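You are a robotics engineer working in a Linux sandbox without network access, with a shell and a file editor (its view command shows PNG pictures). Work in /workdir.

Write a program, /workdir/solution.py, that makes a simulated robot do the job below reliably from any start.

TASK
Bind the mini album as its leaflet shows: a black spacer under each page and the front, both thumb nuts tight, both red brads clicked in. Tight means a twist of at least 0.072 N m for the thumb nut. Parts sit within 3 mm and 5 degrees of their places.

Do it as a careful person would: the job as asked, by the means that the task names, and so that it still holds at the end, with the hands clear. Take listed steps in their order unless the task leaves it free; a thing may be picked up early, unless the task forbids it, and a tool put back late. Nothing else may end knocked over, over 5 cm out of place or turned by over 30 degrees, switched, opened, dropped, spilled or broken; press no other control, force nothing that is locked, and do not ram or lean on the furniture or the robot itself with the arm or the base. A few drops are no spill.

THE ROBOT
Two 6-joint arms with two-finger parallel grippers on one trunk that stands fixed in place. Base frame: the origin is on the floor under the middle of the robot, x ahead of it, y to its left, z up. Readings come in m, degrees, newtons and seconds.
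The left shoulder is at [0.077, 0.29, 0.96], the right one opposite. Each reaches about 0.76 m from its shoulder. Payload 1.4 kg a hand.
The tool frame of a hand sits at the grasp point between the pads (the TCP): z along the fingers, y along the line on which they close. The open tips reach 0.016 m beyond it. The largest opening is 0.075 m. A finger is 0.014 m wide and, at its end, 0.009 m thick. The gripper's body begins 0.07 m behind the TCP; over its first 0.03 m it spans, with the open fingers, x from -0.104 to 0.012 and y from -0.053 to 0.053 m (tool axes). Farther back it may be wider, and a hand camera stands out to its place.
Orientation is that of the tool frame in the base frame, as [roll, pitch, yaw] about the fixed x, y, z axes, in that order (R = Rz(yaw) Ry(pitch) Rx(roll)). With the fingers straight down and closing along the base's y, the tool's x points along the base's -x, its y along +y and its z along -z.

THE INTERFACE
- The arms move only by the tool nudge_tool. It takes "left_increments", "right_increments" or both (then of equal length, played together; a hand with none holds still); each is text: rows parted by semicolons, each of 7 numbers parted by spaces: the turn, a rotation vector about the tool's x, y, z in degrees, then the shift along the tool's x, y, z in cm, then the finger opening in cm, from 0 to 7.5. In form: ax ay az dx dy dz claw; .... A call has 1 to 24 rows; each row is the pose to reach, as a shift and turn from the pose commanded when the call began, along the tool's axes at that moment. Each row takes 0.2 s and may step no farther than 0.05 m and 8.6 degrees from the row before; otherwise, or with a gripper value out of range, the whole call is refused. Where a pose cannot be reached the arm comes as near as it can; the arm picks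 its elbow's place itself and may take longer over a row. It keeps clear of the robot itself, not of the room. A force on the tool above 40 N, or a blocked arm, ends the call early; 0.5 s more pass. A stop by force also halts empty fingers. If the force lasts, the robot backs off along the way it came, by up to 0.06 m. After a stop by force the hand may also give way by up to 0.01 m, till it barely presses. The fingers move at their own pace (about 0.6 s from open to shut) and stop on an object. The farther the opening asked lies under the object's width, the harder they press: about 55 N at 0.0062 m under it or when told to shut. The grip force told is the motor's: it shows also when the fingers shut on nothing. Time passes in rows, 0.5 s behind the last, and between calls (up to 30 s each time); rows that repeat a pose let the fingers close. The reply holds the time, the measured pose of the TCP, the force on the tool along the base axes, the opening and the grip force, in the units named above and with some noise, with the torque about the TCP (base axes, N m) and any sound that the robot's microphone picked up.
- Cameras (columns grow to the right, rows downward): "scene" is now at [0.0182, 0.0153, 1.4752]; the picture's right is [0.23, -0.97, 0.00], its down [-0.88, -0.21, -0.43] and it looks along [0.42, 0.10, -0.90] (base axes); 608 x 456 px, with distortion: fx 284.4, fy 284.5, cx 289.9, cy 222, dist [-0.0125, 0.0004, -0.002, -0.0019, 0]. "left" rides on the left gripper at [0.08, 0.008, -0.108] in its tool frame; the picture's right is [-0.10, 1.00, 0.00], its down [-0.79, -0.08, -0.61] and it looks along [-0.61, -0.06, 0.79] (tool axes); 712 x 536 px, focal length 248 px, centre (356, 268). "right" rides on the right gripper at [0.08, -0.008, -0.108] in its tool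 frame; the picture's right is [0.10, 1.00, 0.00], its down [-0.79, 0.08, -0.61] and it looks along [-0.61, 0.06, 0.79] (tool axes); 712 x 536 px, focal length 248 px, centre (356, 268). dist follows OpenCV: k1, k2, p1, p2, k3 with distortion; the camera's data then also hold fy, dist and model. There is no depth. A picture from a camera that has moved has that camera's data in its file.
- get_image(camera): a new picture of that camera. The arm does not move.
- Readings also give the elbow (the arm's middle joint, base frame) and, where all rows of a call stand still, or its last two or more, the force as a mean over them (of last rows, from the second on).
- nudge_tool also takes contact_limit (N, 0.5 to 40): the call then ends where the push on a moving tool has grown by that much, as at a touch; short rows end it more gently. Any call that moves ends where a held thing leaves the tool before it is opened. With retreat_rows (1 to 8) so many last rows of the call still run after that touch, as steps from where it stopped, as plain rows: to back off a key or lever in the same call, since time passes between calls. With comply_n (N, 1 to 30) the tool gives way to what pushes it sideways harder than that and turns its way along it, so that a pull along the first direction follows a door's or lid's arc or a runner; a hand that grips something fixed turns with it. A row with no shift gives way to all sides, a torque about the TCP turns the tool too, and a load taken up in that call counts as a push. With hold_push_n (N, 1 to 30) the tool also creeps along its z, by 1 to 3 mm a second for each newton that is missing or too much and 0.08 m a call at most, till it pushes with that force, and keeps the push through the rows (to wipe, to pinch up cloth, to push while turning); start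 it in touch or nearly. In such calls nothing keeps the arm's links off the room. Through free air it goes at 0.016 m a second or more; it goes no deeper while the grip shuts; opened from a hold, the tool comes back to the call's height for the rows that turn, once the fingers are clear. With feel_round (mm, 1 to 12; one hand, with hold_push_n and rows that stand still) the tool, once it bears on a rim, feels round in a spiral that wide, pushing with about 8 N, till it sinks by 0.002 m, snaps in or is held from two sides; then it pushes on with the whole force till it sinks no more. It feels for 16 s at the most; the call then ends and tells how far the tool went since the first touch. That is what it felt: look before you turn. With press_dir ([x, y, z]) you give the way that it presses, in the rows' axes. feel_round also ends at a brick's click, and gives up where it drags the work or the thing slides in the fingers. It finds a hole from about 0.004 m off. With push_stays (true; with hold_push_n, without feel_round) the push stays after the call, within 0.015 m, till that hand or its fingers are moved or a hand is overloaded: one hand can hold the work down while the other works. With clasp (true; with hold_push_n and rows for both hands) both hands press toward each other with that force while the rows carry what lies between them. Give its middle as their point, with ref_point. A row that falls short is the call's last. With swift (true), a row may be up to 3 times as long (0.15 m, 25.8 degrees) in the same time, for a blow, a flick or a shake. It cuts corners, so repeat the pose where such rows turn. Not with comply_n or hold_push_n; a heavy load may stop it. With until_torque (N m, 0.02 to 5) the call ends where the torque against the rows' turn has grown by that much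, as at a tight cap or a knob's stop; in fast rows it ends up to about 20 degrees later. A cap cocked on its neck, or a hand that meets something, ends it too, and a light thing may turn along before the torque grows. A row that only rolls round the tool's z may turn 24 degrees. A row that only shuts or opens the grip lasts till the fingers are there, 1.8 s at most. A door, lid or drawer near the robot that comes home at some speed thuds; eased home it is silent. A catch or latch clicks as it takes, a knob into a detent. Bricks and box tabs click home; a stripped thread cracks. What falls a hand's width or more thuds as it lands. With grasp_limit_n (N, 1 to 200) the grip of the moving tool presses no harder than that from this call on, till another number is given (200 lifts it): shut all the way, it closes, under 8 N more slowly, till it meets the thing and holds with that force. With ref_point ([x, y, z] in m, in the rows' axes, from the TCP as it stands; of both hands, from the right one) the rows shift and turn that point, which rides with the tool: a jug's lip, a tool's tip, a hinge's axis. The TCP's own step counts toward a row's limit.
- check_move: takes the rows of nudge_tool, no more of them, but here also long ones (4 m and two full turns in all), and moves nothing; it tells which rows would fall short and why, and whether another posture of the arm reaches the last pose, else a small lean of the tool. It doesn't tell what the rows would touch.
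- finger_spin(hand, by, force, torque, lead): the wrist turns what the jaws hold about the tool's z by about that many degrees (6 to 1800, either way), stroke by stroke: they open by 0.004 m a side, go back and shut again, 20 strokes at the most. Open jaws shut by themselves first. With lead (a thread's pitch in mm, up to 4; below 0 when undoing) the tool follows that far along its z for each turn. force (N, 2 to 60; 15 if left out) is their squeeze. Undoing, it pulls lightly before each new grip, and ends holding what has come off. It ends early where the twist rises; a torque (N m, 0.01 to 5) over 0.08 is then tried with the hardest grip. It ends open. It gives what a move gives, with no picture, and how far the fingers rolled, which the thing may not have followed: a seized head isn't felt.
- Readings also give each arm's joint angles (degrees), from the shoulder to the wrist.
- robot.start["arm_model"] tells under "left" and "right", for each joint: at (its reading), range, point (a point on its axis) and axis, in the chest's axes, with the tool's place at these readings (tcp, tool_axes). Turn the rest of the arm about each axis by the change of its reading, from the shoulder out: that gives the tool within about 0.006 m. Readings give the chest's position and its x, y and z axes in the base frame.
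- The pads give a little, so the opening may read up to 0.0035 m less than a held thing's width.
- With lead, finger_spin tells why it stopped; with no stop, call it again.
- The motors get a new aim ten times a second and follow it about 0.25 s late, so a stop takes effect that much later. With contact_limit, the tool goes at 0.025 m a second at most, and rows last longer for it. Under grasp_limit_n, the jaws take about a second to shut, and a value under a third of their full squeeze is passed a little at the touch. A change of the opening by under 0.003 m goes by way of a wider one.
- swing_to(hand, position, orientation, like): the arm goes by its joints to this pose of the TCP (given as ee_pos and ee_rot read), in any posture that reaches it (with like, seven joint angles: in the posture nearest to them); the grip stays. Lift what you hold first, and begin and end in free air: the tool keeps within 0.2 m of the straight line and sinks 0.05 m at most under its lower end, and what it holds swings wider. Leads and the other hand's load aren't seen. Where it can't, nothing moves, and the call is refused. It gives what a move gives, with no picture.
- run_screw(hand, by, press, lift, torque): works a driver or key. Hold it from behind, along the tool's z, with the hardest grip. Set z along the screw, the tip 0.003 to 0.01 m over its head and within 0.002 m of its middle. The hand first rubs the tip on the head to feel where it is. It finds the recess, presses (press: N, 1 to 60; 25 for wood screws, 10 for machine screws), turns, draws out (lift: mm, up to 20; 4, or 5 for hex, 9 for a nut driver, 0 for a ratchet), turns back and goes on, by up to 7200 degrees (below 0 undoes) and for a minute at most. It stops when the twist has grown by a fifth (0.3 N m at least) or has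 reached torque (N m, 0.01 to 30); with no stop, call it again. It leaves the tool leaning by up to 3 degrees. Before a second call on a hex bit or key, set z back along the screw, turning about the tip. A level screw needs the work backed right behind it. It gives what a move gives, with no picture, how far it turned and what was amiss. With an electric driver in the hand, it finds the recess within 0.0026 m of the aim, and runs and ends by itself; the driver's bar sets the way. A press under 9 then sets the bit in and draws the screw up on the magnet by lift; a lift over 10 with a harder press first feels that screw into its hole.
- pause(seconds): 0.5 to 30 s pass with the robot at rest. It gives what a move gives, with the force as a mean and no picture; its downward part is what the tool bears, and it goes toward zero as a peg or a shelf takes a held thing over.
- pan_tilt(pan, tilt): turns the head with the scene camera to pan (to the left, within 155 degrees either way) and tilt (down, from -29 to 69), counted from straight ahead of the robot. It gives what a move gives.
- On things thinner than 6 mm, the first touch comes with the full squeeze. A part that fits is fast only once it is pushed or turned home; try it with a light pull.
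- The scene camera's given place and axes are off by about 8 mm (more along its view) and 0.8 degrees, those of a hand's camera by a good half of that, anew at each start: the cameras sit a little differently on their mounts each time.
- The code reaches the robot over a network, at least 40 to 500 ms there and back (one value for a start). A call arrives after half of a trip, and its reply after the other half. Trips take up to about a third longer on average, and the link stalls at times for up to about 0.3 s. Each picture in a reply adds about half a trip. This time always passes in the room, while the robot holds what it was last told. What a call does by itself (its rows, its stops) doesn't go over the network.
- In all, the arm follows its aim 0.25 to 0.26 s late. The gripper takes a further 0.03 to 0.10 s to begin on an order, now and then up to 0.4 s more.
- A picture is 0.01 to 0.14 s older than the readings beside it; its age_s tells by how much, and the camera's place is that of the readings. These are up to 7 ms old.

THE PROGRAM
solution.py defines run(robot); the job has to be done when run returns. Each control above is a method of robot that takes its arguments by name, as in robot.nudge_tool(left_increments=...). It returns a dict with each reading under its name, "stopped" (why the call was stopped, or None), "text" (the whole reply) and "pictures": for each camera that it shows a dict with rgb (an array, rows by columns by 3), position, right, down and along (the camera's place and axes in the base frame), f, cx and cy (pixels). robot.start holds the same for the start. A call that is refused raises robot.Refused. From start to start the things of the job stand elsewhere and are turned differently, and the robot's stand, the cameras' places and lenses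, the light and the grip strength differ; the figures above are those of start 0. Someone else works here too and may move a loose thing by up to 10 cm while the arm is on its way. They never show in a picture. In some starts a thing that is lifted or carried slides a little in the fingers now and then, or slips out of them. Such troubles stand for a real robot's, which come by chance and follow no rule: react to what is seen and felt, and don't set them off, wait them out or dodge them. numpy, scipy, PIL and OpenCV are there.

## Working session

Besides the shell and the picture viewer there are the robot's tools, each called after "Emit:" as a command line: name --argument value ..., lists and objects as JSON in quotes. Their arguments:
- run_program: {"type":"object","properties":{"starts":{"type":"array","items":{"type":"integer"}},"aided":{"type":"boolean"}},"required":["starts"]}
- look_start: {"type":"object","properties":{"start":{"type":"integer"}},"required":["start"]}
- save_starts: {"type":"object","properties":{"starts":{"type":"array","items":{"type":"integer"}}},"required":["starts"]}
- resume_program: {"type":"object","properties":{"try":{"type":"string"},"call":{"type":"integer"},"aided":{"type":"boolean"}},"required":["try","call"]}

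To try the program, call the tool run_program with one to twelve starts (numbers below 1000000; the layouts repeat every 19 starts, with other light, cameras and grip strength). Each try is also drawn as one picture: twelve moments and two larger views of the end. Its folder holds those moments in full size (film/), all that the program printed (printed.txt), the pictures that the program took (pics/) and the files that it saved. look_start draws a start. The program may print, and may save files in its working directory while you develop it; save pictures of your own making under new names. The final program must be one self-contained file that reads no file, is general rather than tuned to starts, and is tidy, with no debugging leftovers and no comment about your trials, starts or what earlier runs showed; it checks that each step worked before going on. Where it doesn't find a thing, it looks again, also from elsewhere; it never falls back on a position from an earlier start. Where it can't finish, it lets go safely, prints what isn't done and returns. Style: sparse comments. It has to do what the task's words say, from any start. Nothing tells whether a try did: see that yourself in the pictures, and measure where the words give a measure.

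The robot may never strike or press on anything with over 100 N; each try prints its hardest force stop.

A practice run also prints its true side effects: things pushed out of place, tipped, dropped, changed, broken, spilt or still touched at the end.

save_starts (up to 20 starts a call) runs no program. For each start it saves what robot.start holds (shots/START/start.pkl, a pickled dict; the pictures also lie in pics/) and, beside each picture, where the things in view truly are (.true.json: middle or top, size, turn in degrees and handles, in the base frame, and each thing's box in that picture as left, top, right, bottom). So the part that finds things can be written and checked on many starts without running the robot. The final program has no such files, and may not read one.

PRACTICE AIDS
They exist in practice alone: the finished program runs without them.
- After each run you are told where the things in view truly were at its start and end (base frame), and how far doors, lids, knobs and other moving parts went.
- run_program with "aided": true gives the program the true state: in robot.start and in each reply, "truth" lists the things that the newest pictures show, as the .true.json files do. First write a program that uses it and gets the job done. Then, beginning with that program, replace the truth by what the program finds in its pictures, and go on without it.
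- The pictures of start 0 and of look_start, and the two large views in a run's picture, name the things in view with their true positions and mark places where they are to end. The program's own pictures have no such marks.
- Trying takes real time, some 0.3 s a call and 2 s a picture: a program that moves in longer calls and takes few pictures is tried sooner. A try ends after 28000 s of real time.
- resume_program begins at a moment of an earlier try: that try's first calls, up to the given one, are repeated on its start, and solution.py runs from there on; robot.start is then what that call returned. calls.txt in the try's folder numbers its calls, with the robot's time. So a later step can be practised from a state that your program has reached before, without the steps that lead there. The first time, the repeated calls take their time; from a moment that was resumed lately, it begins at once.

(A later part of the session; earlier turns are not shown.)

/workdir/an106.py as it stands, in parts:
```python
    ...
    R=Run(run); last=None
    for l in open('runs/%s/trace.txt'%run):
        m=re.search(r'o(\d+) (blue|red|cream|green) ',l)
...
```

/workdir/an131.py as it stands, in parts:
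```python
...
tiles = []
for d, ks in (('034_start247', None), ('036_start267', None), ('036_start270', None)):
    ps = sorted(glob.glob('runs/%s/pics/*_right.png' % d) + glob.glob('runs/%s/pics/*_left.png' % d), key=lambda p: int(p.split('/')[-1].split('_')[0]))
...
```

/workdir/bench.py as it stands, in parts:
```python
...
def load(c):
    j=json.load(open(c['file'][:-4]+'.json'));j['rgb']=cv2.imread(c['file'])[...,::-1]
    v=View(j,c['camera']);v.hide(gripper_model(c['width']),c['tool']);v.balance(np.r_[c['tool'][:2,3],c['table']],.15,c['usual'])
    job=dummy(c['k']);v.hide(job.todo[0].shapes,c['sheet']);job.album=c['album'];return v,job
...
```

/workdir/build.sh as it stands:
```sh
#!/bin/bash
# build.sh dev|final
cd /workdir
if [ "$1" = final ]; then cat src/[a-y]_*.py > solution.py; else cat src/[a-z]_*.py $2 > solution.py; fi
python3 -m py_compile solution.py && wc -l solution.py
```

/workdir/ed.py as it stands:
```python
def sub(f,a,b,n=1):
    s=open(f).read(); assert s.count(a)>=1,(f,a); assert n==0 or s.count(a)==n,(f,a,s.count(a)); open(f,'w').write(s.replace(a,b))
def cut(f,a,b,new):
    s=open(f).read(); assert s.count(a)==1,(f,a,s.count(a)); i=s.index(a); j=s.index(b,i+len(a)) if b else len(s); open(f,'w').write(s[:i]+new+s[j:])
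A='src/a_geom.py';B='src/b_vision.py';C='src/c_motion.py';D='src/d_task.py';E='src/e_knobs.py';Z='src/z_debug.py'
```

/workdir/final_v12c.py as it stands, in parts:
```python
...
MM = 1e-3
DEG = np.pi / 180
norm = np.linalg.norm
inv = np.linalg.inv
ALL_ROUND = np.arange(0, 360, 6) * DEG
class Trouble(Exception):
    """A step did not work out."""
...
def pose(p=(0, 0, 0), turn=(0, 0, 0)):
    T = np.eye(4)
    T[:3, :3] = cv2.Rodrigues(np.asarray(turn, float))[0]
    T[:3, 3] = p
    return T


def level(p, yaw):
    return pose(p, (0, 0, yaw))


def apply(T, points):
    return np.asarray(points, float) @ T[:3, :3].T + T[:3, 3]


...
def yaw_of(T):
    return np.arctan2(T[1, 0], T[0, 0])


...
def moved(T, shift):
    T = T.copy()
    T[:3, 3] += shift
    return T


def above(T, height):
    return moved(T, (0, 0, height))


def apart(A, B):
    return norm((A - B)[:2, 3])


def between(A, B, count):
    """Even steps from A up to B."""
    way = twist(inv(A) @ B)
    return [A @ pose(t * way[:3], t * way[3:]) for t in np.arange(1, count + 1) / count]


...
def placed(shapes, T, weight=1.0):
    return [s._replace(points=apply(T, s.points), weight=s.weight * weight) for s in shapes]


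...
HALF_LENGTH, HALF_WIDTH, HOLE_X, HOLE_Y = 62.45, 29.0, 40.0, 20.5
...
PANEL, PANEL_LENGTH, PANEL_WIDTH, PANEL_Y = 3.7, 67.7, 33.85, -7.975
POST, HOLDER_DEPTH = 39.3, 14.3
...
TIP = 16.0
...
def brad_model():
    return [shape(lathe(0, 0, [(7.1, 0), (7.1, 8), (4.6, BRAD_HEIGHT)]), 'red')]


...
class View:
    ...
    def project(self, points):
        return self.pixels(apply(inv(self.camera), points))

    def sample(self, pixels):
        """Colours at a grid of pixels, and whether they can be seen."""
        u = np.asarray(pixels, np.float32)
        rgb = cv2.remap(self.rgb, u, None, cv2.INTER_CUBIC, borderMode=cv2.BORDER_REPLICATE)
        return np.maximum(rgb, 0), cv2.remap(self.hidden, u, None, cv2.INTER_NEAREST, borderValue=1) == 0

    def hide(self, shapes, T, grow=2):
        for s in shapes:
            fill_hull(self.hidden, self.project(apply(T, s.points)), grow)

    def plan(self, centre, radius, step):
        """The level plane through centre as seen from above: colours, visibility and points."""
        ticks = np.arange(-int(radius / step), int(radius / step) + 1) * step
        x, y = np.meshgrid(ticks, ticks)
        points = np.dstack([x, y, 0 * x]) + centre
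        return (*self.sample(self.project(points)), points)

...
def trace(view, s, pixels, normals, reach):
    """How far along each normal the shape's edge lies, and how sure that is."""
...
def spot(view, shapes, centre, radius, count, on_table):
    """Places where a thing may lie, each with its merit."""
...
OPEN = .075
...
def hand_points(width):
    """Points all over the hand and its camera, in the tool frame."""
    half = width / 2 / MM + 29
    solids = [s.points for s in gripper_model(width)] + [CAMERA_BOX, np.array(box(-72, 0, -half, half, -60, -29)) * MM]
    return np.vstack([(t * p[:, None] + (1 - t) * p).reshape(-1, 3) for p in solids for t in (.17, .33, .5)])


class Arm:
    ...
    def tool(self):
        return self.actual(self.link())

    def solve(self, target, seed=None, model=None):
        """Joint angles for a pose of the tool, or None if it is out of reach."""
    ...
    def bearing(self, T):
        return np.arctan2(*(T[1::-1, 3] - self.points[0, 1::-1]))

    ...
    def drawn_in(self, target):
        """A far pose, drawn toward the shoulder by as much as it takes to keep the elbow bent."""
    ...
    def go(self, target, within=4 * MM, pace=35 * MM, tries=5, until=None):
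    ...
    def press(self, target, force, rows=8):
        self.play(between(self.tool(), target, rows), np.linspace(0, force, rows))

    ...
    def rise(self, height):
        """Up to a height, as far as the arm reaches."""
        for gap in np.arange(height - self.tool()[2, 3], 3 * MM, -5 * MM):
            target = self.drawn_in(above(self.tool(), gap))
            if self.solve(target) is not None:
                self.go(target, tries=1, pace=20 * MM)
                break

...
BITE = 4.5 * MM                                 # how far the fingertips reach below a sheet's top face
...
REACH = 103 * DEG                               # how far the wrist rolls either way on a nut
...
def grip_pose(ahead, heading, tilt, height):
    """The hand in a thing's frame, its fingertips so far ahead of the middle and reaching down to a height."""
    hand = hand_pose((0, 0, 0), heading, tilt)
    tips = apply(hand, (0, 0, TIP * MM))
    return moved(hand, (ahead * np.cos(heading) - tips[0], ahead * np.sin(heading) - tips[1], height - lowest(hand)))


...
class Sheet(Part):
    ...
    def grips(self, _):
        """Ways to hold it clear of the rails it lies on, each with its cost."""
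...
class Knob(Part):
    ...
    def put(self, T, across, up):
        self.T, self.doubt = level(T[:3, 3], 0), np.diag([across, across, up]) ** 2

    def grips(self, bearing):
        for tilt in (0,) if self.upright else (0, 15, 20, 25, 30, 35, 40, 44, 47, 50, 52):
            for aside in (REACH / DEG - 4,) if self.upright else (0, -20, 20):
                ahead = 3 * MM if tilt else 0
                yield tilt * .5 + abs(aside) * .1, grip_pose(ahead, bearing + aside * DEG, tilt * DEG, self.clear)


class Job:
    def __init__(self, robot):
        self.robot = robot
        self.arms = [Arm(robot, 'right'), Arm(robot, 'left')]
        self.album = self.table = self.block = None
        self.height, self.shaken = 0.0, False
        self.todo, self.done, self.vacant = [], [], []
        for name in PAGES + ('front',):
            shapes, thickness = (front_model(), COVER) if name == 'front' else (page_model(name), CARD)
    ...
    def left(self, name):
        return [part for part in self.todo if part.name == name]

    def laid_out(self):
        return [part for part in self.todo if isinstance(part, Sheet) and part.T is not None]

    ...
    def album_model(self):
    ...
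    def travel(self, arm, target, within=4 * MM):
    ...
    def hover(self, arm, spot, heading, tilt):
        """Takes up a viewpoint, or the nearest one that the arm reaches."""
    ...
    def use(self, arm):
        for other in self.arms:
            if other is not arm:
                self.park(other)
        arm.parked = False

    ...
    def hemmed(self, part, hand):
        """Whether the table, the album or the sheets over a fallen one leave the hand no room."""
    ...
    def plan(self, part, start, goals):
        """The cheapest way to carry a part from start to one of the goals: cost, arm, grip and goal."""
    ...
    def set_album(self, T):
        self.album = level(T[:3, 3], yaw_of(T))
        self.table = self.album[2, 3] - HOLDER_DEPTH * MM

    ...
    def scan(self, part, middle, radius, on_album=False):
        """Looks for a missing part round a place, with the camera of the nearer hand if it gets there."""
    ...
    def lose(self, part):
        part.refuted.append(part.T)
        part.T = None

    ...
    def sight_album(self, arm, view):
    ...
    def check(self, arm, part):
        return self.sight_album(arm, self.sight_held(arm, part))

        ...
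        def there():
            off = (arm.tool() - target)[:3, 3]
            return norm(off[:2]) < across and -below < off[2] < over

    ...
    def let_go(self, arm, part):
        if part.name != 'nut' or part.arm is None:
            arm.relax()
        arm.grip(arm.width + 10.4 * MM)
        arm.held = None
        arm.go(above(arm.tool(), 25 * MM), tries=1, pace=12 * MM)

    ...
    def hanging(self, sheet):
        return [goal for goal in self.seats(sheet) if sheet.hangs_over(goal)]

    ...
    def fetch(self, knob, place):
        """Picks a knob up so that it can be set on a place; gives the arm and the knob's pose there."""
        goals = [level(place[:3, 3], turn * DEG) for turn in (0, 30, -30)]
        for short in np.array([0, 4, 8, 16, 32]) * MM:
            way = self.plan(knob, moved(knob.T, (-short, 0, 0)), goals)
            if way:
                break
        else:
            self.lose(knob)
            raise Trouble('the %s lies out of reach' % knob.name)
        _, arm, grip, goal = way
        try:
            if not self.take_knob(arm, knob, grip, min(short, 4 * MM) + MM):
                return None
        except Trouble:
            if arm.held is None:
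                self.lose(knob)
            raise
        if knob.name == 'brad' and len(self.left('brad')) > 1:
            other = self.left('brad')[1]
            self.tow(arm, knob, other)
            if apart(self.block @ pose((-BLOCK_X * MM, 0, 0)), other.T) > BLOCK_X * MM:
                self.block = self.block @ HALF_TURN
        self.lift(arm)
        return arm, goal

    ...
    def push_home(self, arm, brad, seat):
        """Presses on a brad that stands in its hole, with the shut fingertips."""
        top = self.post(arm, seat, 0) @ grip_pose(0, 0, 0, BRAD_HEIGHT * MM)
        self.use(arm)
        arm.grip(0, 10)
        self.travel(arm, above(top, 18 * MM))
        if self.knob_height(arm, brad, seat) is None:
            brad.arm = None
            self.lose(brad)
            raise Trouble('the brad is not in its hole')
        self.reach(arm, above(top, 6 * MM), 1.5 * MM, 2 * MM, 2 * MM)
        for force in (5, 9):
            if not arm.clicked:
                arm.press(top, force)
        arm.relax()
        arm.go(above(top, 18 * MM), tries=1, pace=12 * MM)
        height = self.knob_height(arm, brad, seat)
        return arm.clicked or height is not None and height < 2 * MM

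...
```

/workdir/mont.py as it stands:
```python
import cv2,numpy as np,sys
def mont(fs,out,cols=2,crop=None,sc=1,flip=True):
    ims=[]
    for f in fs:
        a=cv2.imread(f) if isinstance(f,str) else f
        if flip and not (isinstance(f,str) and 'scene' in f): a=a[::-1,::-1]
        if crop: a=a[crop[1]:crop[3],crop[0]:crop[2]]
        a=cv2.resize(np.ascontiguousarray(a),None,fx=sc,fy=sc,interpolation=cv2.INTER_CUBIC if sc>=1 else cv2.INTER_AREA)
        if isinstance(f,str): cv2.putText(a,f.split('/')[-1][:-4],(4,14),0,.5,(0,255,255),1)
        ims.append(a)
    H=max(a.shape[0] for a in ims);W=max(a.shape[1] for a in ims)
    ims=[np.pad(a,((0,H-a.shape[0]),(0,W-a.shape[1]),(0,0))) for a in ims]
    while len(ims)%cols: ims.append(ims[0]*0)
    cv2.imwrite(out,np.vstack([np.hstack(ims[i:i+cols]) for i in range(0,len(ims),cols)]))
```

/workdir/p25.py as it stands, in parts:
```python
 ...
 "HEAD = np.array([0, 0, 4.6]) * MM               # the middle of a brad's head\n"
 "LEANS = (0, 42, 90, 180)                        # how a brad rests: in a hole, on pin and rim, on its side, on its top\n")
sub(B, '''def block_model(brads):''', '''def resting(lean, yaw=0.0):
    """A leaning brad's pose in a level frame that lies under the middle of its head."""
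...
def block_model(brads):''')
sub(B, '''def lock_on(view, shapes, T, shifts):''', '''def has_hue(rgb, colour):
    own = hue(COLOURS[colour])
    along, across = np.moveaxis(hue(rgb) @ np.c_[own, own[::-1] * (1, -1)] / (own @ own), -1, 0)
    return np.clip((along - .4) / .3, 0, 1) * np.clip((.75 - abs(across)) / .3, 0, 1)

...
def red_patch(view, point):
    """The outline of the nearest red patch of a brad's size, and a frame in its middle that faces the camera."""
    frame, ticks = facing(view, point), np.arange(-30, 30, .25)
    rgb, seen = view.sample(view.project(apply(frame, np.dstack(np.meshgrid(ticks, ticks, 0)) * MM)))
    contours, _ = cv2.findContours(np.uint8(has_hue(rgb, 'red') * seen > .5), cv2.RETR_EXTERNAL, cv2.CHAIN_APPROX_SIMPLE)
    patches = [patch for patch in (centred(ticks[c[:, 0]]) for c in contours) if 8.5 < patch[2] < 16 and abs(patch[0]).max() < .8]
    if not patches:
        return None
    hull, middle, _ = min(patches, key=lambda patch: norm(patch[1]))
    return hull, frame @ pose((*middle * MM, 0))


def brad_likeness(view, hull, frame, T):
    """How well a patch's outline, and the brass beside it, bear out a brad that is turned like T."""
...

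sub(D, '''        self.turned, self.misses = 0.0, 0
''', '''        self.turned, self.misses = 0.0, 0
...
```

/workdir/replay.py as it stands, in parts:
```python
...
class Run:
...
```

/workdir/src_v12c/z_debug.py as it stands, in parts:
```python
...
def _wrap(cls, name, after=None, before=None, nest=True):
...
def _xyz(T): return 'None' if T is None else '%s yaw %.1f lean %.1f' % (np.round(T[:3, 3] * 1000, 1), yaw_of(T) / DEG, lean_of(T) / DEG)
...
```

```bash
cd /workdir && python3 - <<'E'
s = open('p25.py').read()
s = s[:s.index("sub(D, '''        self.turned, self.misses = 0.0, 0")]
s = s.replace('''"LEANS = (0, 42, 90, 180)                        # how a brad rests: in a hole, on pin and rim, on its side, on its top\\n")''',
 '''"# How far a brad leans (in a hole, on pin and rim, on its side, on its top), and to what lean one grip can right it.\\n"
 "LEANS = {0: 0, 42: 0, 90: 42, 180: 108}\\n")''')
s += r"""
sub(D, '''        self.T = self.home = self.fell = None
''', '''        self.T = self.home = self.fell = None
        self.loose = False                      # true of a brad that has left its block
''')
sub(D, '''        self.turned, self.misses = 0.0, 0
''', '''        self.turned, self.misses, self.model = 0.0, 0, shapes
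        self.lay(0)

    def lay(self, lean, yaw=0.0):
        self.lean, self.yaw, self.lying = lean, yaw, resting(lean, yaw)
        self.shapes = placed(self.model, self.lying)
''')
sub(D, '''    def grips(self, bearing):
        for tilt in (0,) if self.upright''', '''    def grips(self, bearing):
        return self.grips_lying() if self.lean else self.grips_standing(bearing)

    def grips_lying(self):
        \"\"\"Ways to take a fallen brad across its head that also suit its next lean.\"\"\"
        for heading, tilt in product((0, np.pi), (-22, -12, 0, 15, 30, 40, 50)):
            later = tilt + np.cos(heading) * (self.lean - LEANS[self.lean])
            if LEANS[self.lean]:
                grip = grip_pose(np.sign(tilt) * 2 * MM, self.yaw + heading, tilt * DEG, self.clear)
            else:
                grip = self.lying @ grip_pose(np.sign(later) * 2 * MM, heading, later * DEG, 1.5 * MM)
            if -23 < later < 51:
                yield abs(tilt - 10) * .5 + abs(later - 15) * .5, grip

    def grips_standing(self, bearing):
        for tilt in (0,) if self.upright''')
sub(D, '''    def capped(self):''', '''    def label(self, x=0.0):
        return self.album @ pose((x, -7 * MM, self.height))

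    def nearest(self, spot):
        return sorted(self.arms, key=lambda arm: norm(spot[:2] - arm.points[0, :2]))

    def hide_knobs(self, view):
        for part in self.done:
            if isinstance(part, Knob):
                view.hide(part.shapes, self.album @ part.seat, 3)

    def capped(self):''')
cut(D, '''    def hemmed(self, part, hand):''', '''        for T, length, width, top in blocks:''', '''    def hemmed(self, part, hand):
        \"\"\"Whether the table, the album or the sheets over a fallen thing leave the hand no room.\"\"\"
        if self.hanging(part) if isinstance(part, Sheet) else not part.loose:
            return False
        body = hand_points(part.opening)
        if apply(hand, body[body[:, 2] < -25 * MM])[:, 2].min() < self.table + 12 * MM:
            return True
        blocks = [(self.album, 78, 44.5, -2.5), (self.album, HALF_LENGTH + 1, HALF_WIDTH + 1, self.height / MM + .5)]
        if part.loose:
            tips = apply(above(hand, 2 * MM), body)
            blocks += [(self.album @ pose((x * MM, HOLE_Y * MM, 0)), 9, 9, POST + 8) for x in (-HOLE_X, HOLE_X)]
        else:
            sides = np.outer((-1, 1), (part.width / 2 / MM + 1, part.opening / 2 / MM + 3.5)).ravel()
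            tips = apply(above(hand, BITE), np.array([(x, y, TIP) for x in (-6, 0, 6) for y in sides]) * MM)
        if part.fell is not None:
            blocks += [(other.T, HALF_LENGTH + 2, other.breadth / 2 + 2, -5) for other in self.laid_out() if other is not part]
''')
cut(D, '''        if not on_album:
            view.hide(self.album_model(), self.album)
        for part in self.todo:''', '''        height = self.album[2, 3] + self.height + PANEL''', '''        missing = missing[:1] if missing[0].loose else missing
        in_block = name == 'brad' and not missing[0].loose
        self.hide_knobs(view)
        if not on_album:
            view.hide(self.album_model(), self.album)
        for part in self.todo:
            if part.T is not None and not (in_block and part.name == name):
                view.hide(part.shapes[:1], part.T)
        shapes, count = (block_model(len(self.left(name))), 1) if in_block else (missing[0].shapes, len(missing))
''')
sub(D, "        if name == 'brad' and places:", "        if in_block and places:")
sub(D, "zip(missing * (name != 'brad'), ", "zip(missing * (not in_block), ")
sub(D, "        for arm in sorted(self.arms, key=lambda arm: norm(middle - arm.points[0, :2])):", "        for arm in self.nearest(middle):")
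sub(D, "            arm = min(self.arms, key=lambda arm: norm(middle[:2, 3] - arm.points[0, :2]))", "            arm = self.nearest(middle[:2, 3])[0]")
sub(D, '''        if part.fell is not None:
            self.scan(part, part.fell, .14)
            if norm(part.fell - album) < .15 and part.name == 'nut':
                self.scan(part, album, .09, True)
''', '''        part.loose |= part.name == 'brad' and attempt > 2
        if part.fell is not None:
            self.scan(part, part.fell, .14)
        if part.loose or part.fell is not None:
            self.scan(part, album, .09, True)
''')

sub(E, "        on_album = apart(knob.T, self.album) < 60 * MM", "        on_album = apart(knob.T, self.album) < (100 if knob.loose else 60) * MM")
sub(E, "((45, 28), (18, 0), (7, 0))[knob.upright:]", "((45, 28), (18, 0), (7, 0))[knob.upright or knob.loose:]")
cut(E, '''        \"\"\"Picks a knob up so that it can be set on a place;''', '''        for short in''', '''        \"\"\"Picks a knob up so that it can be set on a place; gives the arm and the knob's pose there.\"\"\"
        turns = ALL_ROUND[::5] if knob.lean else np.array([0, 30, -30]) * DEG
        goals = [level(place[:3, 3], turn) @ resting(LEANS[knob.lean]) @ inv(knob.lying) for turn in turns]
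''')
sub(E, '''        if knob.name == 'brad' and len(self.left('brad')) > 1:
''', '''        arm.held, knob.T, goal = (T @ knob.lying for T in (arm.held, knob.T, goal))
        knob.lay(0)
        in_block, knob.loose = not knob.loose, knob.name == 'brad'
        if knob.loose and in_block and len(self.left('brad')) > 1:
''')
sub(E, '''    def start_nut(self, nut):''', '''    def set_down(self, arm, knob, goal):
        \"\"\"Puts a knob on the front's label, to take it anew from there.\"\"\"
        self.travel(arm, above(goal, 12 * MM) @ inv(arm.held))
        self.check(arm, knob)
        arm.go(above(goal, 3 * MM) @ inv(arm.held), 1.5 * MM)
        self.check(arm, knob)
        arm.press(goal @ inv(arm.held), 1, 6)
        knob.put(level(np.r_[(arm.tool() @ arm.held)[:2, 3], self.label()[2, 3]], 0), 2 * MM, .1 * MM)
        self.let_go(arm, knob)

    def start_nut(self, nut):''')
sub(E, "        label = self.album @ pose((.4 * nut.place[0], -7 * MM, self.height))\n", "        label = self.label(.4 * nut.place[0])\n")
cut(E, '''            self.travel(arm, above(goal, 12 * MM) @ inv(arm.held))
            self.check(arm, nut)''', '''            return None
        seat =''', '''            self.set_down(arm, nut, goal)
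''')
sub(E, '''    def push_home(self, arm, brad, seat):''', '''    def size_up(self, brad):
        \"\"\"Views from three sides tell where a loose brad is, and how it lies.\"\"\"
        middle = apply(brad.T, brad.shapes[0].points).mean(0)
        near = apart(brad.T, self.album) < .13
        arm = self.nearest(middle)[0]
        self.use(arm)
        arm.claw = OPEN
        patches = []
        for heading in arm.bearing(brad.T) + np.array([0, 70, -70]) * DEG:
            over = level((*middle[:2], self.album[2, 3] + (POST + 32 * near) * MM), heading)
            view = self.hover(arm, apply(over, (20 * MM, 0, 0)), heading, 25 * DEG)
            if near:
                self.sight_album(arm, view)
            self.hide_knobs(view)
            patches += [(view, *patch) for patch in red_patch(view, middle)]
            if not patches:
                return False
            middle, stray = crossing([frame for _, _, frame in patches])
        ways = [(lean, yaw) for lean in LEANS for yaw in (ALL_ROUND if lean % 180 else [arm.bearing(brad.T) + np.pi])]
        lean, yaw = max(ways, key=lambda way: sum(brad_likeness(*patch, resting(*way)) for patch in patches))
        brad.lay(lean, yaw * (lean > 0))
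        brad.put(level(middle - apply(brad.lying, HEAD), 0), 2 * MM, 2 * MM)
        return len(patches) > 1 and stray < 4 * MM and -8 * MM < brad.T[2, 3] - self.table < 55 * MM

    def push_home(self, arm, brad, seat):''')
sub(E, '''            got = self.fetch(brad, seat)
            if not got:
                return False
            arm, goal = got
''', '''            if brad.loose and not self.size_up(brad):
                self.lose(brad)
                return False
            halfway = LEANS[brad.lean] > 0
            got = self.fetch(brad, self.label() if halfway else seat)
            if not got:
                return False
            arm, goal = got
            if halfway:
                self.set_down(arm, brad, goal)
                return False
''')
sub(B, '''    if not patches:
        return None
    hull, middle, _ = min(patches, key=lambda patch: norm(patch[1]))
    return hull, frame @ pose((*middle * MM, 0))
''', '''    patches.sort(key=lambda patch: norm(patch[1]))
    return [(hull, frame @ pose((*middle * MM, 0))) for hull, middle, _ in patches[:1]]


def crossing(frames):
    \"\"\"Where the frames' lines of sight come nearest to each other, and by how much they miss that point.\"\"\"
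    across = [np.eye(3) - .999 * np.outer(T[:3, 2], T[:3, 2]) for T in frames]
    point = np.linalg.solve(sum(across), sum(A @ T[:3, 3] for A, T in zip(across, frames)))
    return point, max(norm(apply(inv(T), point)[:2]) for T in frames)
''')
sub(B, "The outline of the nearest red patch of a brad's size, and a frame in its middle that faces the camera.",
 "The nearest red patch of a brad's size, if any: its outline, and a frame in its middle that faces the camera.")
sub(Z, "_wrap(Job, 'take', ", "_wrap(Job, 'size_up', lambda s, r, k: '==== SIZED %s %s lean %d yaw %.0f' % (r, _xyz(k.T), k.lean, k.yaw / DEG), lambda s, k: _xyz(k.T))\n_wrap(Job, 'set_down', None, lambda s, *a: '==== SETDOWN')\n_wrap(Job, 'take', ")
"""
open('p25.py', 'w').write(s)
E
python3 p25.py && cat > x13.py <<'E'

def _patch(job, start):
    _S['cap'] = 1150
    rng = np.random.default_rng(int(abs(start['left_ee_pos'][0]) * 1e4 + abs(start['right_ee_pos'][1]) * 1e5))
    fit0 = job.fit_part
    def fit_part(part):
        if not job.done and len(job.todo) > 10:
            t = job.todo; job.todo = [t[0], t[9], t[12], t[13]]
        fit0(part)
    job.fit_part = fit_part
    job.true_up = lambda: None
    set0 = job.set_in
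    def set_in(arm, knob, goal, rim, swing):
        n = getattr(knob, 'dropped', 0)
        if knob.name != 'brad' or n >= 2: return set0(arm, knob, goal, rim, swing)
        knob.dropped = n + 1
        if not n: knob.first = arm.tool()
        else:
            job.travel(arm, above(goal, 14 * MM) @ inv(arm.held)); job.check(arm, knob)
        k = int(rng.integers(4, 24))
        arm.rise(job.album[2, 3] + 68 * MM)
        a, b = knob.first.copy(), goal @ inv(arm.held); a[2, 3] = b[2, 3] = job.album[2, 3] + 70 * MM
        way = between(a, b, 20)
        arm.go(arm.drawn_in(way[min(k, 19) - 2]), tries=1)
        if k > 19: arm.go(above(goal, 20 * MM) @ inv(arm.held), tries=1)
        arm.claw = 30 * MM
        try: arm.go(arm.drawn_in(way[min(k, 19)]), tries=1)
        except Trouble: pass
        arm.grip(0)
        print('DROP', k, round(_S['t']), end='; '); _p('==== DROP', k)
        raise Trouble('.')
    job.set_in = set_in
    size0 = job.size_up
    def size_up(brad):
        _S['patches'] = []
        r = size0(brad)
        pickle.dump(_S['patches'], open('patch%04d.pkl' % _S['t'], 'wb'))
        return r
    job.size_up = size_up
_red0 = red_patch
def red_patch(view, point):
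    r = _red0(view, point); _p('  patch o%03d' % view.num, point / MM, [f[:3, 3] / MM for h, f in r])
    _S['patches'].append((dict(view.picture, rgb=view.raw.astype('u1')), view.camera, view.grey, view.hidden, point, _S.get('true')))
    return r
def _truth(things):
    L = [t for t in (things['things'] if isinstance(things, dict) else things) if t['name'] == 'berry brad']
    _S['true'] = L
    if L and _S['job'].todo and _S['job'].todo[0].loose: _p('TRUE', ' | '.join('%s y%.0f t%.0f' % (np.array(t['centre']) * 1000, t['yaw'], t['tilt']) for t in L))
E
./build.sh dev x13.py; cat lib.py | head -20; cat replay.py; python3 -c "
import json,glob
print([t for t in json.load(open(sorted(glob.glob('shots/*/pics/*scene.true.json'))[0]))['things'] if 'brad' in t['name']][:1])"
```

```text
2376 solution.py
import glob,pickle,json
from scipy.optimize import least_squares
src=''.join(open(f).read() for f in sorted(glob.glob('/workdir/src/[a-y]_*.py')))
exec(compile(src,'sol','exec'))
np.set_printoptions(suppress=True,linewidth=200,precision=2)
from mont import mont
def cam_of(pic):
    T=np.eye(4);T[:3,:3]=Rotation.from_matrix(np.array([pic['right'],pic['down'],pic['along']]).T).as_matrix();T[:3,3]=pic['position'];return T
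def draw(view,items,sc=3,pad=15):
    im=cv2.resize(np.clip(view.rgb[...,::-1]*125,0,255).astype('u1'),None,fx=sc,fy=sc,interpolation=cv2.INTER_CUBIC);U=[]
    hid=cv2.resize(view.hidden,None,fx=sc,fy=sc,interpolation=cv2.INTER_NEAREST)
    cv2.drawContours(im,cv2.findContours(hid,cv2.RETR_LIST,cv2.CHAIN_APPROX_NONE)[0],-1,(255,0,255),1)
    for shapes,T in items:
        C=inv(view.camera)@T
        for s,p,n in outline(view,shapes,C):
            if len(p)<3: continue
            u=view.pixels(apply(C,p));o,w=trace(view,s,u,n,2);U.append(u)
            for a,b,c in zip(u,o,w): cv2.circle(im,tuple(np.round(((a+.5)*sc-.5)*4).astype(int)),3,(0,255,0) if c>.3 and abs(b)<1 else (0,0,255),-1,cv2.LINE_AA,2)
    if not U: return im[::sc,::sc]
    U=np.vstack(U);a=np.maximum(U.min(0)-pad,0).astype(int)*sc;b=(U.max(0)+pad).astype(int)*sc
from lib import *
import os
class Run:
    def __init__(s,d):
        s.d=d='runs/'+d;s.L=pickle.load(open(d+'/log.pkl','rb'));s.looks={}
        P=sorted([f for f in os.listdir(d+'/pics') if f.endswith('.png') and 'scene' not in f and not f.startswith('000')],key=lambda f:int(f.split('_')[0]))
        for l,f in zip([l for l in s.L if l[0]=='look'],P): s.looks[l[1]]=(l,d+'/pics/'+f)
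    def view(s,n):
        l,f=s.looks[n];j=json.load(open(f[:-4]+'.json'));j['rgb']=cv2.imread(f)[...,::-1]
        v=View(j,l[4]);v.tool,v.width,v.held,v.side,v.table=l[5],l[7],l[11],l[2],l[12];v.hide(gripper_model(l[7]),l[5]);return v.balance(np.r_[l[5][:2,3],l[12]],.15)
    def fits(s,n,colour):
        F=[l for l in s.L if l[0]=='fit' and l[1]==n and l[2][0]==colour]
        l=max(F,key=lambda l:l[5][2]);return s.looks[n][0][4]@inv(l[3])@l[5][0],l[5][2]
def crop(v,p,r,sc=6,gain=125):
    u=v.project(np.array(p)).astype(int);im=np.clip(v.rgb[...,::-1]*gain,0,255).astype('u1');im=np.pad(im,((200,200),(200,200),(0,0)));u=u+200
    return cv2.resize(im[u[1]-r[1]:u[1]+r[1],u[0]-r[0]:u[0]+r[0]],None,fx=sc,fy=sc,interpolation=cv2.INTER_CUBIC)
[{'name': 'berry brad', 'centre': [0.624, -0.009, 0.757], 'size': [0.015, 0.015, 0.016], 'yaw': -148.0, 'tilt': 0, 'foot_top_z': [0.749, 0.766], 'box': [340, 151, 345, 157]}]
```

```bash
cd /workdir && cat > an132.py <<'E'
from replay import *
import time
def test(d, guess, lo):
    R = Run(d); P = []; tiles = []
    for n in [n for n in R.looks if n >= lo][:14]:
        v = R.view(n)
        if norm(v.camera[:3, 3] - guess) > .2: continue
        for h, f in red_patch(v, np.array(guess)):
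            P.append((v, h, f)); print(n, v.side, f[:3, 3] * 1000, round(norm(v.camera[:3, 3] - guess) * 1000))
    P = P[:4]
    mid, stray = crossing([p[2] for p in P]); print(mid * 1000, stray * 1000)
    t = time.time()
    ways = [(lean, yaw) for lean in LEANS for yaw in (ALL_ROUND if lean % 180 else [0])]
    sc = np.array([[brad_likeness(*p, resting(*w)) for p in P] for w in ways]); print(time.time() - t)
    for L in LEANS:
        k = max((k for k, w in enumerate(ways) if w[0] == L), key=lambda k: sc[k].sum()); print(L, round(ways[k][1] / DEG), sc[k] * 100, sc[k].mean())
    w = ways[sc.sum(1).argmax()]
    for v, h, f in P:
        ticks = np.arange(-15, 15, .125)
        rgb, seen = v.sample(v.project(apply(f, np.dstack(np.meshgrid(ticks, ticks, 0)) * MM)))
        im = np.clip(rgb[..., ::-1] * 125, 0, 255).astype('u1').copy()
        turn = (inv(f) @ resting(*w))[:3, :3]; head, m, s = centred(brad_model()[0].points @ turn[:2].T / MM)
        cv2.polylines(im, [np.int32((head * s + 15) * 8)], True, (0, 255, 0)); cv2.polylines(im, [np.int32((h * s + 15) * 8)], True, (255, 255, 0))
        cv2.circle(im, tuple(np.int32((-3.2 * turn[:2, 2] - m + 15) * 8).tolist()), 3, (255, 0, 255))
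        tiles.append(im)
    return tiles
import re
tiles = []
for d, g in (('034_start247', (.327, -.004, .8)),):
    T = open('runs/%s/trace.txt' % d).read(); k = T.index('the brad is not in its hole'); lo = int(re.findall(r' o(\d+)', T[:k])[-1])
    tiles += test(d, g, lo)
cv2.imwrite('v/a.png', np.hstack(tiles))
E
python3 an132.py
```

```text
157 right [319.67  10.04 802.99] 173
[319.67  10.04 802.99] 0.0
0.12010025978088379
0 0 [94.87] 0.9487097859382629
42 312 [97.94] 0.9793696999549866
90 246 [96.5] 0.9650364486376445
180 0 [93.87] 0.9387097859382629
```

View /workdir/v/a.png

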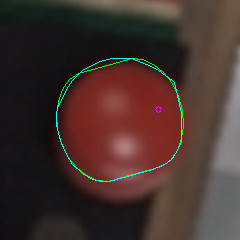

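```bash
cd /workdir && cat > p26.py <<'E'
from ed import *
sub(B, '''def has_hue(rgb, colour):''', '''def has_hue(rgb, colour, least=.4):''')
sub(B, "np.clip((along - .4) / .3, 0, 1) * np.clip((.75", "np.clip((along - least) / .3, 0, 1) * np.clip((.75")
sub(B, "has_hue(rgb, 'red') * seen > .5", "has_hue(rgb, 'red', .22) * seen > .5")
E
python3 p26.py; sed -i 's/> .2: continue/> .3: continue/; s/P = P\[:4\]/P = P[:7]/; s/if n >= lo\]\[:14\]/if n >= lo][:22]/' an132.py; python3 an132.py
```

```text
157 right [320.24  10.66 803.39] 173
159 right [320.41   7.16 805.64] 265
160 right [320.91   6.22 805.73] 262
164 right [322.3    5.35 806.95] 225
165 right [320.75   6.54 805.89] 262
169 right [322.4    5.48 807.15] 223
170 right [320.55   6.06 805.32] 263
174 left [322.98   2.82 791.49] 256
179 right [321.94   5.47 806.98] 221
180 right [320.92   6.1  805.65] 262
[322.48   9.96 801.85] 2.1794763943732716
1.0055394172668457
0 0 [96.59 95.1  95.5  94.2  94.98 93.93 95.83] 0.9516249469348362
42 240 [95.32 96.21 96.73 97.71 94.95 97.59 95.45] 0.9627960750034877
90 234 [93.5  95.78 95.76 93.95 95.57 93.55 96.03] 0.9487667930693853
180 0 [95.59 94.1  94.5  93.2  93.98 92.93 94.83] 0.9416249299049378
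```

View /workdir/v/a.png

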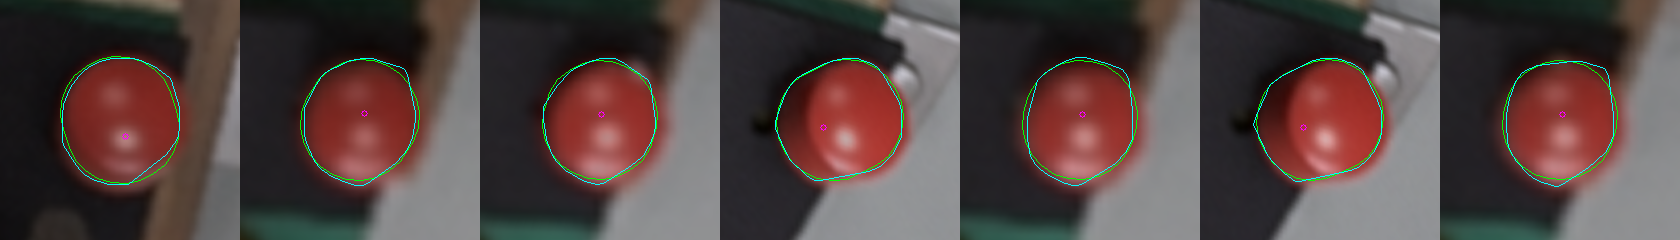

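```bash
cd /workdir && cat > p27.py <<'E'
from ed import *
sub(B, '''def has_hue(rgb, colour, least=.4):''', '''def has_hue(rgb, colour):''')
sub(B, "np.clip((along - least) / .3, 0, 1) * np.clip((.75", "np.clip((along - .4) / .3, 0, 1) * np.clip((.75")
sub(B, '''    contours, _ = cv2.findContours(np.uint8(has_hue(rgb, 'red', .22) * seen > .5), cv2.RETR_EXTERNAL, cv2.CHAIN_APPROX_SIMPLE)
''', '''    redness, disc = rgb @ (1, -2, 1) * seen, cv2.getStructuringElement(cv2.MORPH_ELLIPSE, (13, 13))
    red = cv2.morphologyEx(np.uint8(redness > np.maximum(.5 * cv2.dilate(redness, disc), .13)), cv2.MORPH_CLOSE, disc)
    contours, _ = cv2.findContours(red, cv2.RETR_EXTERNAL, cv2.CHAIN_APPROX_SIMPLE)
''')
E
python3 p27.py; python3 an132.py; ./build.sh dev x13.py; cat > an133.py <<'E'
from lib import *
class Rb: pass
st = pickle.load(open(sorted(glob.glob('shots/*/start.pkl'))[0], 'rb'))
rb = Rb(); rb.start = st
job = Job(rb); job.set_album(level((.377, -.026, .7593), -45 * DEG)); job.height = .031
job.todo = job.todo[-2:]; b = job.todo[0]; b.loose = True
import time
for p in ((.33, -.004, .7903), (.377, -.03, .7903), (.47, -.05, .745), (.56, -.06, .745), (.44, .04, .745), (.31, -.08, .745), (.43, -.11, .745)):
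    for lean in (42, 90, 180):
        out = ''; t = time.time()
        for yaw in ALL_ROUND[::5]:
            b.lay(lean, yaw); b.put(level(p, 0), 1, 1)
            place = job.label() if LEANS[lean] else job.album @ job.seat(b)
            goals = [level(place[:3, 3], turn) @ resting(LEANS[b.lean]) @ inv(b.lying) for turn in ALL_ROUND[::5]]
            w = job.plan(b, b.T, goals)
            out += '   --  ' if not w else '%s%3.0f/%2.0f ' % (w[1].side[0], np.degrees(np.arcsin(w[2][2, 0] * -1)), w[0])
        print(p, '%3d' % lean, out, round((time.time() - t) / 12, 1))
E
python3 an133.py
```

```text
157 right [320.15  11.07 803.52] 173
158 left [327.5    2.38 793.97] 276
159 right [320.49   7.7  806.18] 265
160 right [320.73   6.89 806.23] 262
164 right [322.11   5.78 807.27] 225
165 right [320.75   7.13 806.44] 262
169 right [322.24   5.9  807.46] 223
170 right [320.56   6.63 805.85] 263
174 left [322.45   2.32 791.93] 256
179 right [321.77   5.83 807.25] 221
180 right [320.77   6.76 806.17] 262
[322.14  10.42 802.36] 1.9608922194889735
0.7602970600128174
0 0 [97.44 92.96 96.39 96.91 94.02 96.41 94.15] 0.9546884383474078
42 234 [96.96 96.63 98.28 97.31 98.37 96.84 98.43] 0.9754370389165093
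90 246 [94.03 92.85 96.32 96.51 95.06 96.29 96.92] 0.9542726600737799
180 0 [96.44 91.96 95.39 95.91 93.02 95.41 93.15] 0.9446884383474078
2378 solution.py
(0.33, -0.004, 0.7903)  42 r  0/27 l  0/26 l-22/26 r  0/27 r  0/26 r-22/25 l 30/31 l-22/25 l  0/26 l  0/27 r-22/26 r  0/26  0.3
(0.33, -0.004, 0.7903)  90 r  0/29 l  0/29 l-22/30 r  0/29 r  0/29 r-22/28 r 30/33 l-22/28 l  0/29 l  0/30 r-22/29 r  0/29  0.4
(0.33, -0.004, 0.7903) 180    --  l-22/45 l-22/42 l 50/46 l 50/46 r-22/40    --  l-22/40 r 50/45 r 50/45 r-22/41 r-22/45  0.1
(0.377, -0.03, 0.7903)  42 r  0/28 r  0/29 l-22/26 r  0/28 r  0/26 r-22/27 r 50/29 l-22/26 r 50/29 r 50/29 r-22/25 r  0/27  0.4
(0.377, -0.03, 0.7903)  90 r  0/30 r  0/31 l-22/29 r  0/30 r  0/29 r-22/30 r 30/33 l-22/29 l  0/33 r 30/33 r-12/29 r  0/29  0.4
(0.377, -0.03, 0.7903) 180    --     --  l-22/41 l 50/46 r-22/46 r-22/42 r 50/45 l-22/41 r 50/45 r 50/45 r 50/48 r-22/54  0.2
(0.47, -0.05, 0.745)  42 r  0/41    --     --     --     --     --  l 30/31    --     --     --     --  r  0/31  0.1
(0.47, -0.05, 0.745)  90 r  0/39    --     --     --     --     --  r 30/33    --     --     --     --  r  0/33  0.1
(0.47, -0.05, 0.745) 180    --     --     --     --     --     --     --     --     --     --     --     --   0.0
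(0.56, -0.06, 0.745)  42    --     --     --     --  l 40/31 r 40/31    --  r 40/31 r 40/31 r 40/31    --     --   0.2
(0.56, -0.06, 0.745)  90    --     --     --     --  l 40/35 r 30/33    --  r 30/33 r 30/33 r 40/34    --     --   0.3
(0.56, -0.06, 0.745) 180    --     --     --     --     --     --     --     --     --  r-22/50    --     --   0.0
(0.44, 0.04, 0.745)  42 l  0/29 l  0/27 l-12/25 l 40/31 l 40/31 r 40/31 r 40/31 l 30/31 r 30/31 r 40/31 l  0/30 l  0/31  0.3
(0.44, 0.04, 0.745)  90 l  0/32 l  0/30 l-12/28 l 30/34 l 30/34 r-12/32 r 30/33 r 30/33 r 30/33 r 30/33 l  0/32 l  0/33  0.3
(0.44, 0.04, 0.745) 180    --     --  l-22/41 l-22/78    --     --     --     --     --     --     --     --   0.0
(0.31, -0.08, 0.745)  42 r  0/23 r  0/23 r  0/23 r  0/23 r  0/23 r  0/30 l-12/72 l  0/25 l  0/27 l  0/29 r-22/24 r  0/23  0.2
(0.31, -0.08, 0.745)  90 r  0/26 r  0/26 r  0/26 r  0/26 r  0/26 r  0/33 l-12/82 l  0/28 l  0/29 l  0/31 r-22/27 r  0/26  0.3
(0.31, -0.08, 0.745) 180    --     --     --     --     --     --     --     --     --     --  r-22/39    --   0.0
(0.43, -0.11, 0.745)  42 r  0/25    --     --     --     --     --     --     --     --  r 40/31 r  0/24 r  0/25  0.1
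(0.43, -0.11, 0.745)  90 r  0/28    --     --     --     --     --     --     --     --  r 30/33 r  0/27 r  0/28  0.1
(0.43, -0.11, 0.745) 180    --     --     --     --     --     --     --     --     --  r-22/47 r-22/40 r-22/59  0.0
```

View /workdir/v/a.png

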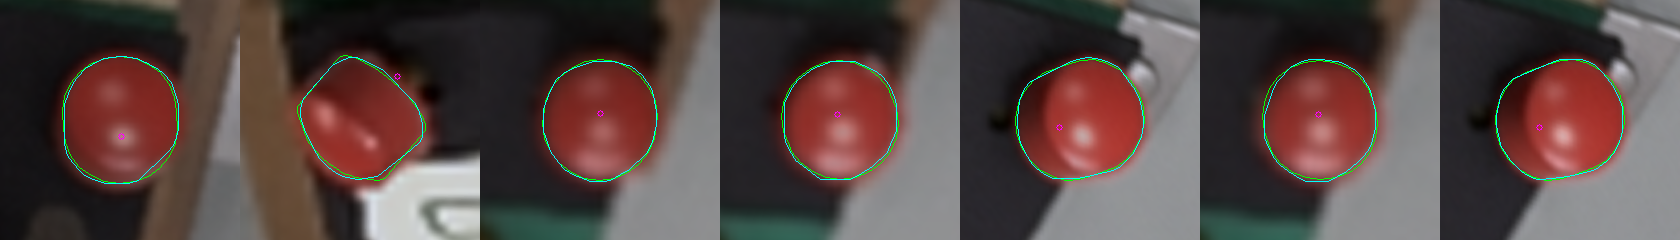

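```bash
cd /workdir && cat > p28.py <<'E'
from ed import *
cut(D, '''    def lay(self, lean, yaw=0.0):''', '''class Job:''', '''    def lay(self, lean, yaw=0.0):
        """Sets how it leans in its frame, which stays level."""
        self.lean, self.yaw, self.lying = lean, yaw, resting(lean, yaw)
        self.shapes, self.next_lean = placed(self.model, self.lying), LEANS[lean]

    def put(self, T, across, up):
        self.T, self.doubt = level(T[:3, 3], 0), np.diag([across, across, up]) ** 2

    def goals(self, place):
        turns = ALL_ROUND[::5] if self.lean else np.array([0, 30, -30]) * DEG
        return [level(place[:3, 3], turn) @ resting(self.next_lean) @ inv(self.lying) for turn in turns]

    def grips(self, bearing):
        return self.grips_to_carry(bearing) if self.next_lean == self.lean else self.grips_to_right()

    def grips_to_carry(self, bearing):
        tilts = (0,) if self.upright else (0, 15, 20, 25, 30, 35, 40, 44, 47, 50, 52)
        asides = (REACH / DEG - 4,) if self.upright else range(-90, 91, 15) if self.lean else (0, -20, 20)
        for tilt, aside in product(tilts, asides):
            heading = bearing + aside * DEG
            askew = abs(np.sin(heading - self.yaw) * np.sin(self.lean * DEG))
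            yield tilt * .5 + abs(aside) * .1 + 60 * askew, grip_pose(3 * MM if tilt else 0, heading, tilt * DEG, self.clear)

    def grips_to_right(self):
        """Ways to take a fallen brad across its head that also suit its next lean."""
        for heading, tilt in product((0, np.pi), (-22, -12, 0, 8, 20, 25, 30, 40, 50)):
            later = tilt + np.cos(heading) * (self.lean - self.next_lean)
            if self.next_lean:
                grip = grip_pose(np.sign(tilt) * 2 * MM, self.yaw + heading, tilt * DEG, self.clear)
            else:
                grip = self.lying @ grip_pose(np.sign(later) * 2 * MM, heading, later * DEG, 1.5 * MM)
            if -24 < later < 51:
                yield abs(tilt - 10) * .5 + abs(later - 20) * .5, grip


''')
sub(E, '''        turns = ALL_ROUND[::5] if knob.lean else np.array([0, 30, -30]) * DEG
        goals = [level(place[:3, 3], turn) @ resting(LEANS[knob.lean]) @ inv(knob.lying) for turn in turns]
''', '')
sub(E, "way = self.plan(knob, moved(knob.T, (-short, 0, 0)), goals)", "way = self.plan(knob, moved(knob.T, (-short, 0, 0)), knob.goals(place))")
sub(E, '''            halfway = LEANS[brad.lean] > 0
''', '''            if brad.lean and not self.plan(brad, brad.T, brad.goals(self.label())):
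                brad.next_lean = brad.lean
            halfway = brad.next_lean > 0
''')
E
python3 p28.py; python3 - <<'E'
s=open('/workdir/an133.py').read()
s=s[:s.index("            place = job.label()")]+'''            w = job.plan(b, b.T, b.goals(job.label())); c = ' '
            if not w:
                b.next_lean = b.lean; w = job.plan(b, b.T, b.goals(job.label())); c = '*'
                if w: c = '*%2.0f' % abs(np.degrees(np.arcsin(np.sin(yaw_of(w[2]) - yaw))))
            out += '     --   ' if not w else '%s%3.0f/%2.0f%-3s' % (w[1].side[0], np.degrees(np.arcsin(w[2][2, 0] * -1)), w[0], c)
        print(p, '%3d' % lean, out, round((time.time() - t) / 12, 1))
'''
s=s.replace("((.33, -.004, .7903), (.377, -.03, .7903), (.47","((.62, -.08, .745), (.425, .015, .745), (.47")
open('/workdir/an133.py','w').write(s)
E
python3 an133.py; ./build.sh dev x13.py
```

```text
(0.62, -0.08, 0.745)  42 r 35/27* 6r 35/27* 9r 35/31* 9r 40/46*24r 40/54*36r 40/44   r 40/34   r 30/33   r 40/34   r 40/46*24r 40/54*36r 40/35* 6 0.9
(0.62, -0.08, 0.745)  90 r 35/30* 6r 35/30* 6r 35/34* 9r 40/54*24r 40/66*36r 40/53   r 40/36   r 30/36   r 40/36   r 40/54*24r 40/66*36r 40/37* 6 0.7
(0.62, -0.08, 0.745) 180 r 35/21*21r 35/21* 9r 35/21*39r 35/21*69r 35/21*81r 35/21*51r 35/21*21r 35/21* 9r 35/21*39r 35/21*69r 35/21*81r 35/21*51 1.5
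(0.425, 0.015, 0.745)  42 l  0/27   l  8/23   l-22/23   r  8/24   r 15/40*34l  0/38*37l  0/19* 7r 15/17* 4r 20/32   r 15/20* 4r 15/40*34l  0/38*37 0.3
(0.425, 0.015, 0.745)  90 l  0/29   l  0/27   l-22/25   r  0/33   r 15/51*34l  0/50*37l  0/22* 7r 15/18* 4r 15/18* 4r 15/22* 4r 15/51*34l  0/50*37 0.3
(0.425, 0.015, 0.745) 180 r 15/12*41r 15/12*11l-22/37   r 15/12*49r 15/12*79r 15/12*71r 15/12*41r 15/12*11r 15/12*19r 15/12*49r 15/12*79r 15/12*71 0.6
(0.47, -0.05, 0.745)  42 r  8/23   r  8/23   r 15/31*29l 20/46*50l 20/28*20r 20/32   r 20/32   r 15/13* 1r 15/31*29l 20/46*50l 20/28*20r  8/24    0.2
(0.47, -0.05, 0.745)  90 r  0/37   r 15/14* 1r 15/41*29l 20/61*50l 20/35*20r  0/19* 1r 25/35   r 15/14* 1r 15/41*29l 20/61*50l 20/35*20r  0/30    0.2
(0.47, -0.05, 0.745) 180 r 15/12*31r 15/12* 1r 15/12*29r 15/12*59r 15/12*89r 15/12*61r 15/12*31r 15/12* 1r 15/12*29r 15/12*59r 15/12*89r 15/12*61 0.6
(0.56, -0.06, 0.745)  42 r 25/26*11r 20/20* 4r 25/23* 4r 30/31* 4l 40/36   r 30/33   r 25/33   r 20/32   r 25/33   r-22/32   l 35/31* 9l 35/26* 6 0.4
(0.56, -0.06, 0.745)  90 r 20/28* 4r 20/21* 4r 25/25* 4r 30/33* 4l 40/38   r 30/35   r 20/28* 4r 25/35   r 25/35   r-22/36   l 40/33* 6l 35/28* 6 0.4
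(0.56, -0.06, 0.745) 180 r 20/16*26r 20/16* 4r 20/16*34r 20/16*64r 20/16*86r 20/16*56r 20/16*26r 20/16* 4r 20/16*34r-22/48   r 20/16*86r 20/16*56 0.7
(0.44, 0.04, 0.745)  42 l  8/22   l  8/23   l-12/23   r  8/29   r  8/30   r  0/29   r 20/32   r 20/32   l  8/23   l  8/23   l  8/22   l  8/22    0.4
(0.44, 0.04, 0.745)  90 l  0/29   l  0/27   l-12/26   l 25/36   l 25/36   r-12/30   r 25/35   r 25/35   r 25/35   r 25/35   l  0/30   l  0/30    0.3
(0.44, 0.04, 0.745) 180 l  0/11*34l  0/11*64l-22/38   l-22/75   l  0/11*26l  0/11* 4l  0/11*34l  0/11*64l  0/11*86l  0/11*56l  0/11*26l  0/11* 4 0.7
(0.31, -0.08, 0.745)  42 r  8/20   r  8/20   r  8/20   r  8/20   r  0/21   r  0/28   l-12/70   l  0/23   l  8/22   l  8/22   r-22/22   r  8/20    0.5
(0.31, -0.08, 0.745)  90 r  0/24   r  0/24   r  0/24   r  0/24   r  0/23   r  0/31   l-12/80   l  0/26   l  0/27   l  0/28   r-22/25   r  0/23    0.2
(0.31, -0.08, 0.745) 180 r  0/ 7*41r  0/ 7*11r  0/ 7*19r  0/ 7*49r  0/ 7*79r  0/ 7*71r  0/ 7*41r  0/ 7*11r  0/ 7*19r  0/ 7*49r-22/37   r  0/ 7*71 0.7
(0.43, -0.11, 0.745)  42 r  8/21   r  0/32*33r  0/46*63r 15/28*12r  8/23   r 20/32   r  0/12* 3r  0/32*33r  0/46*63r-22/29   r  0/22   r  8/21    0.3
(0.43, -0.11, 0.745)  90 r  0/26   r  0/43*33r 40/57*27r 15/33*12l 25/36   r 25/35   r  0/13* 3r  0/43*33r 40/57*27r-22/33   r  0/25   r  0/25    0.2
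(0.43, -0.11, 0.745) 180 r  0/10* 3r  0/10*33r  0/10*63r  0/10*87r  0/10*57r  0/10*27r  0/10* 3r  0/10*33r  0/10*63r-22/45   r-22/38   r-22/56    0.3
2385 solution.py
```

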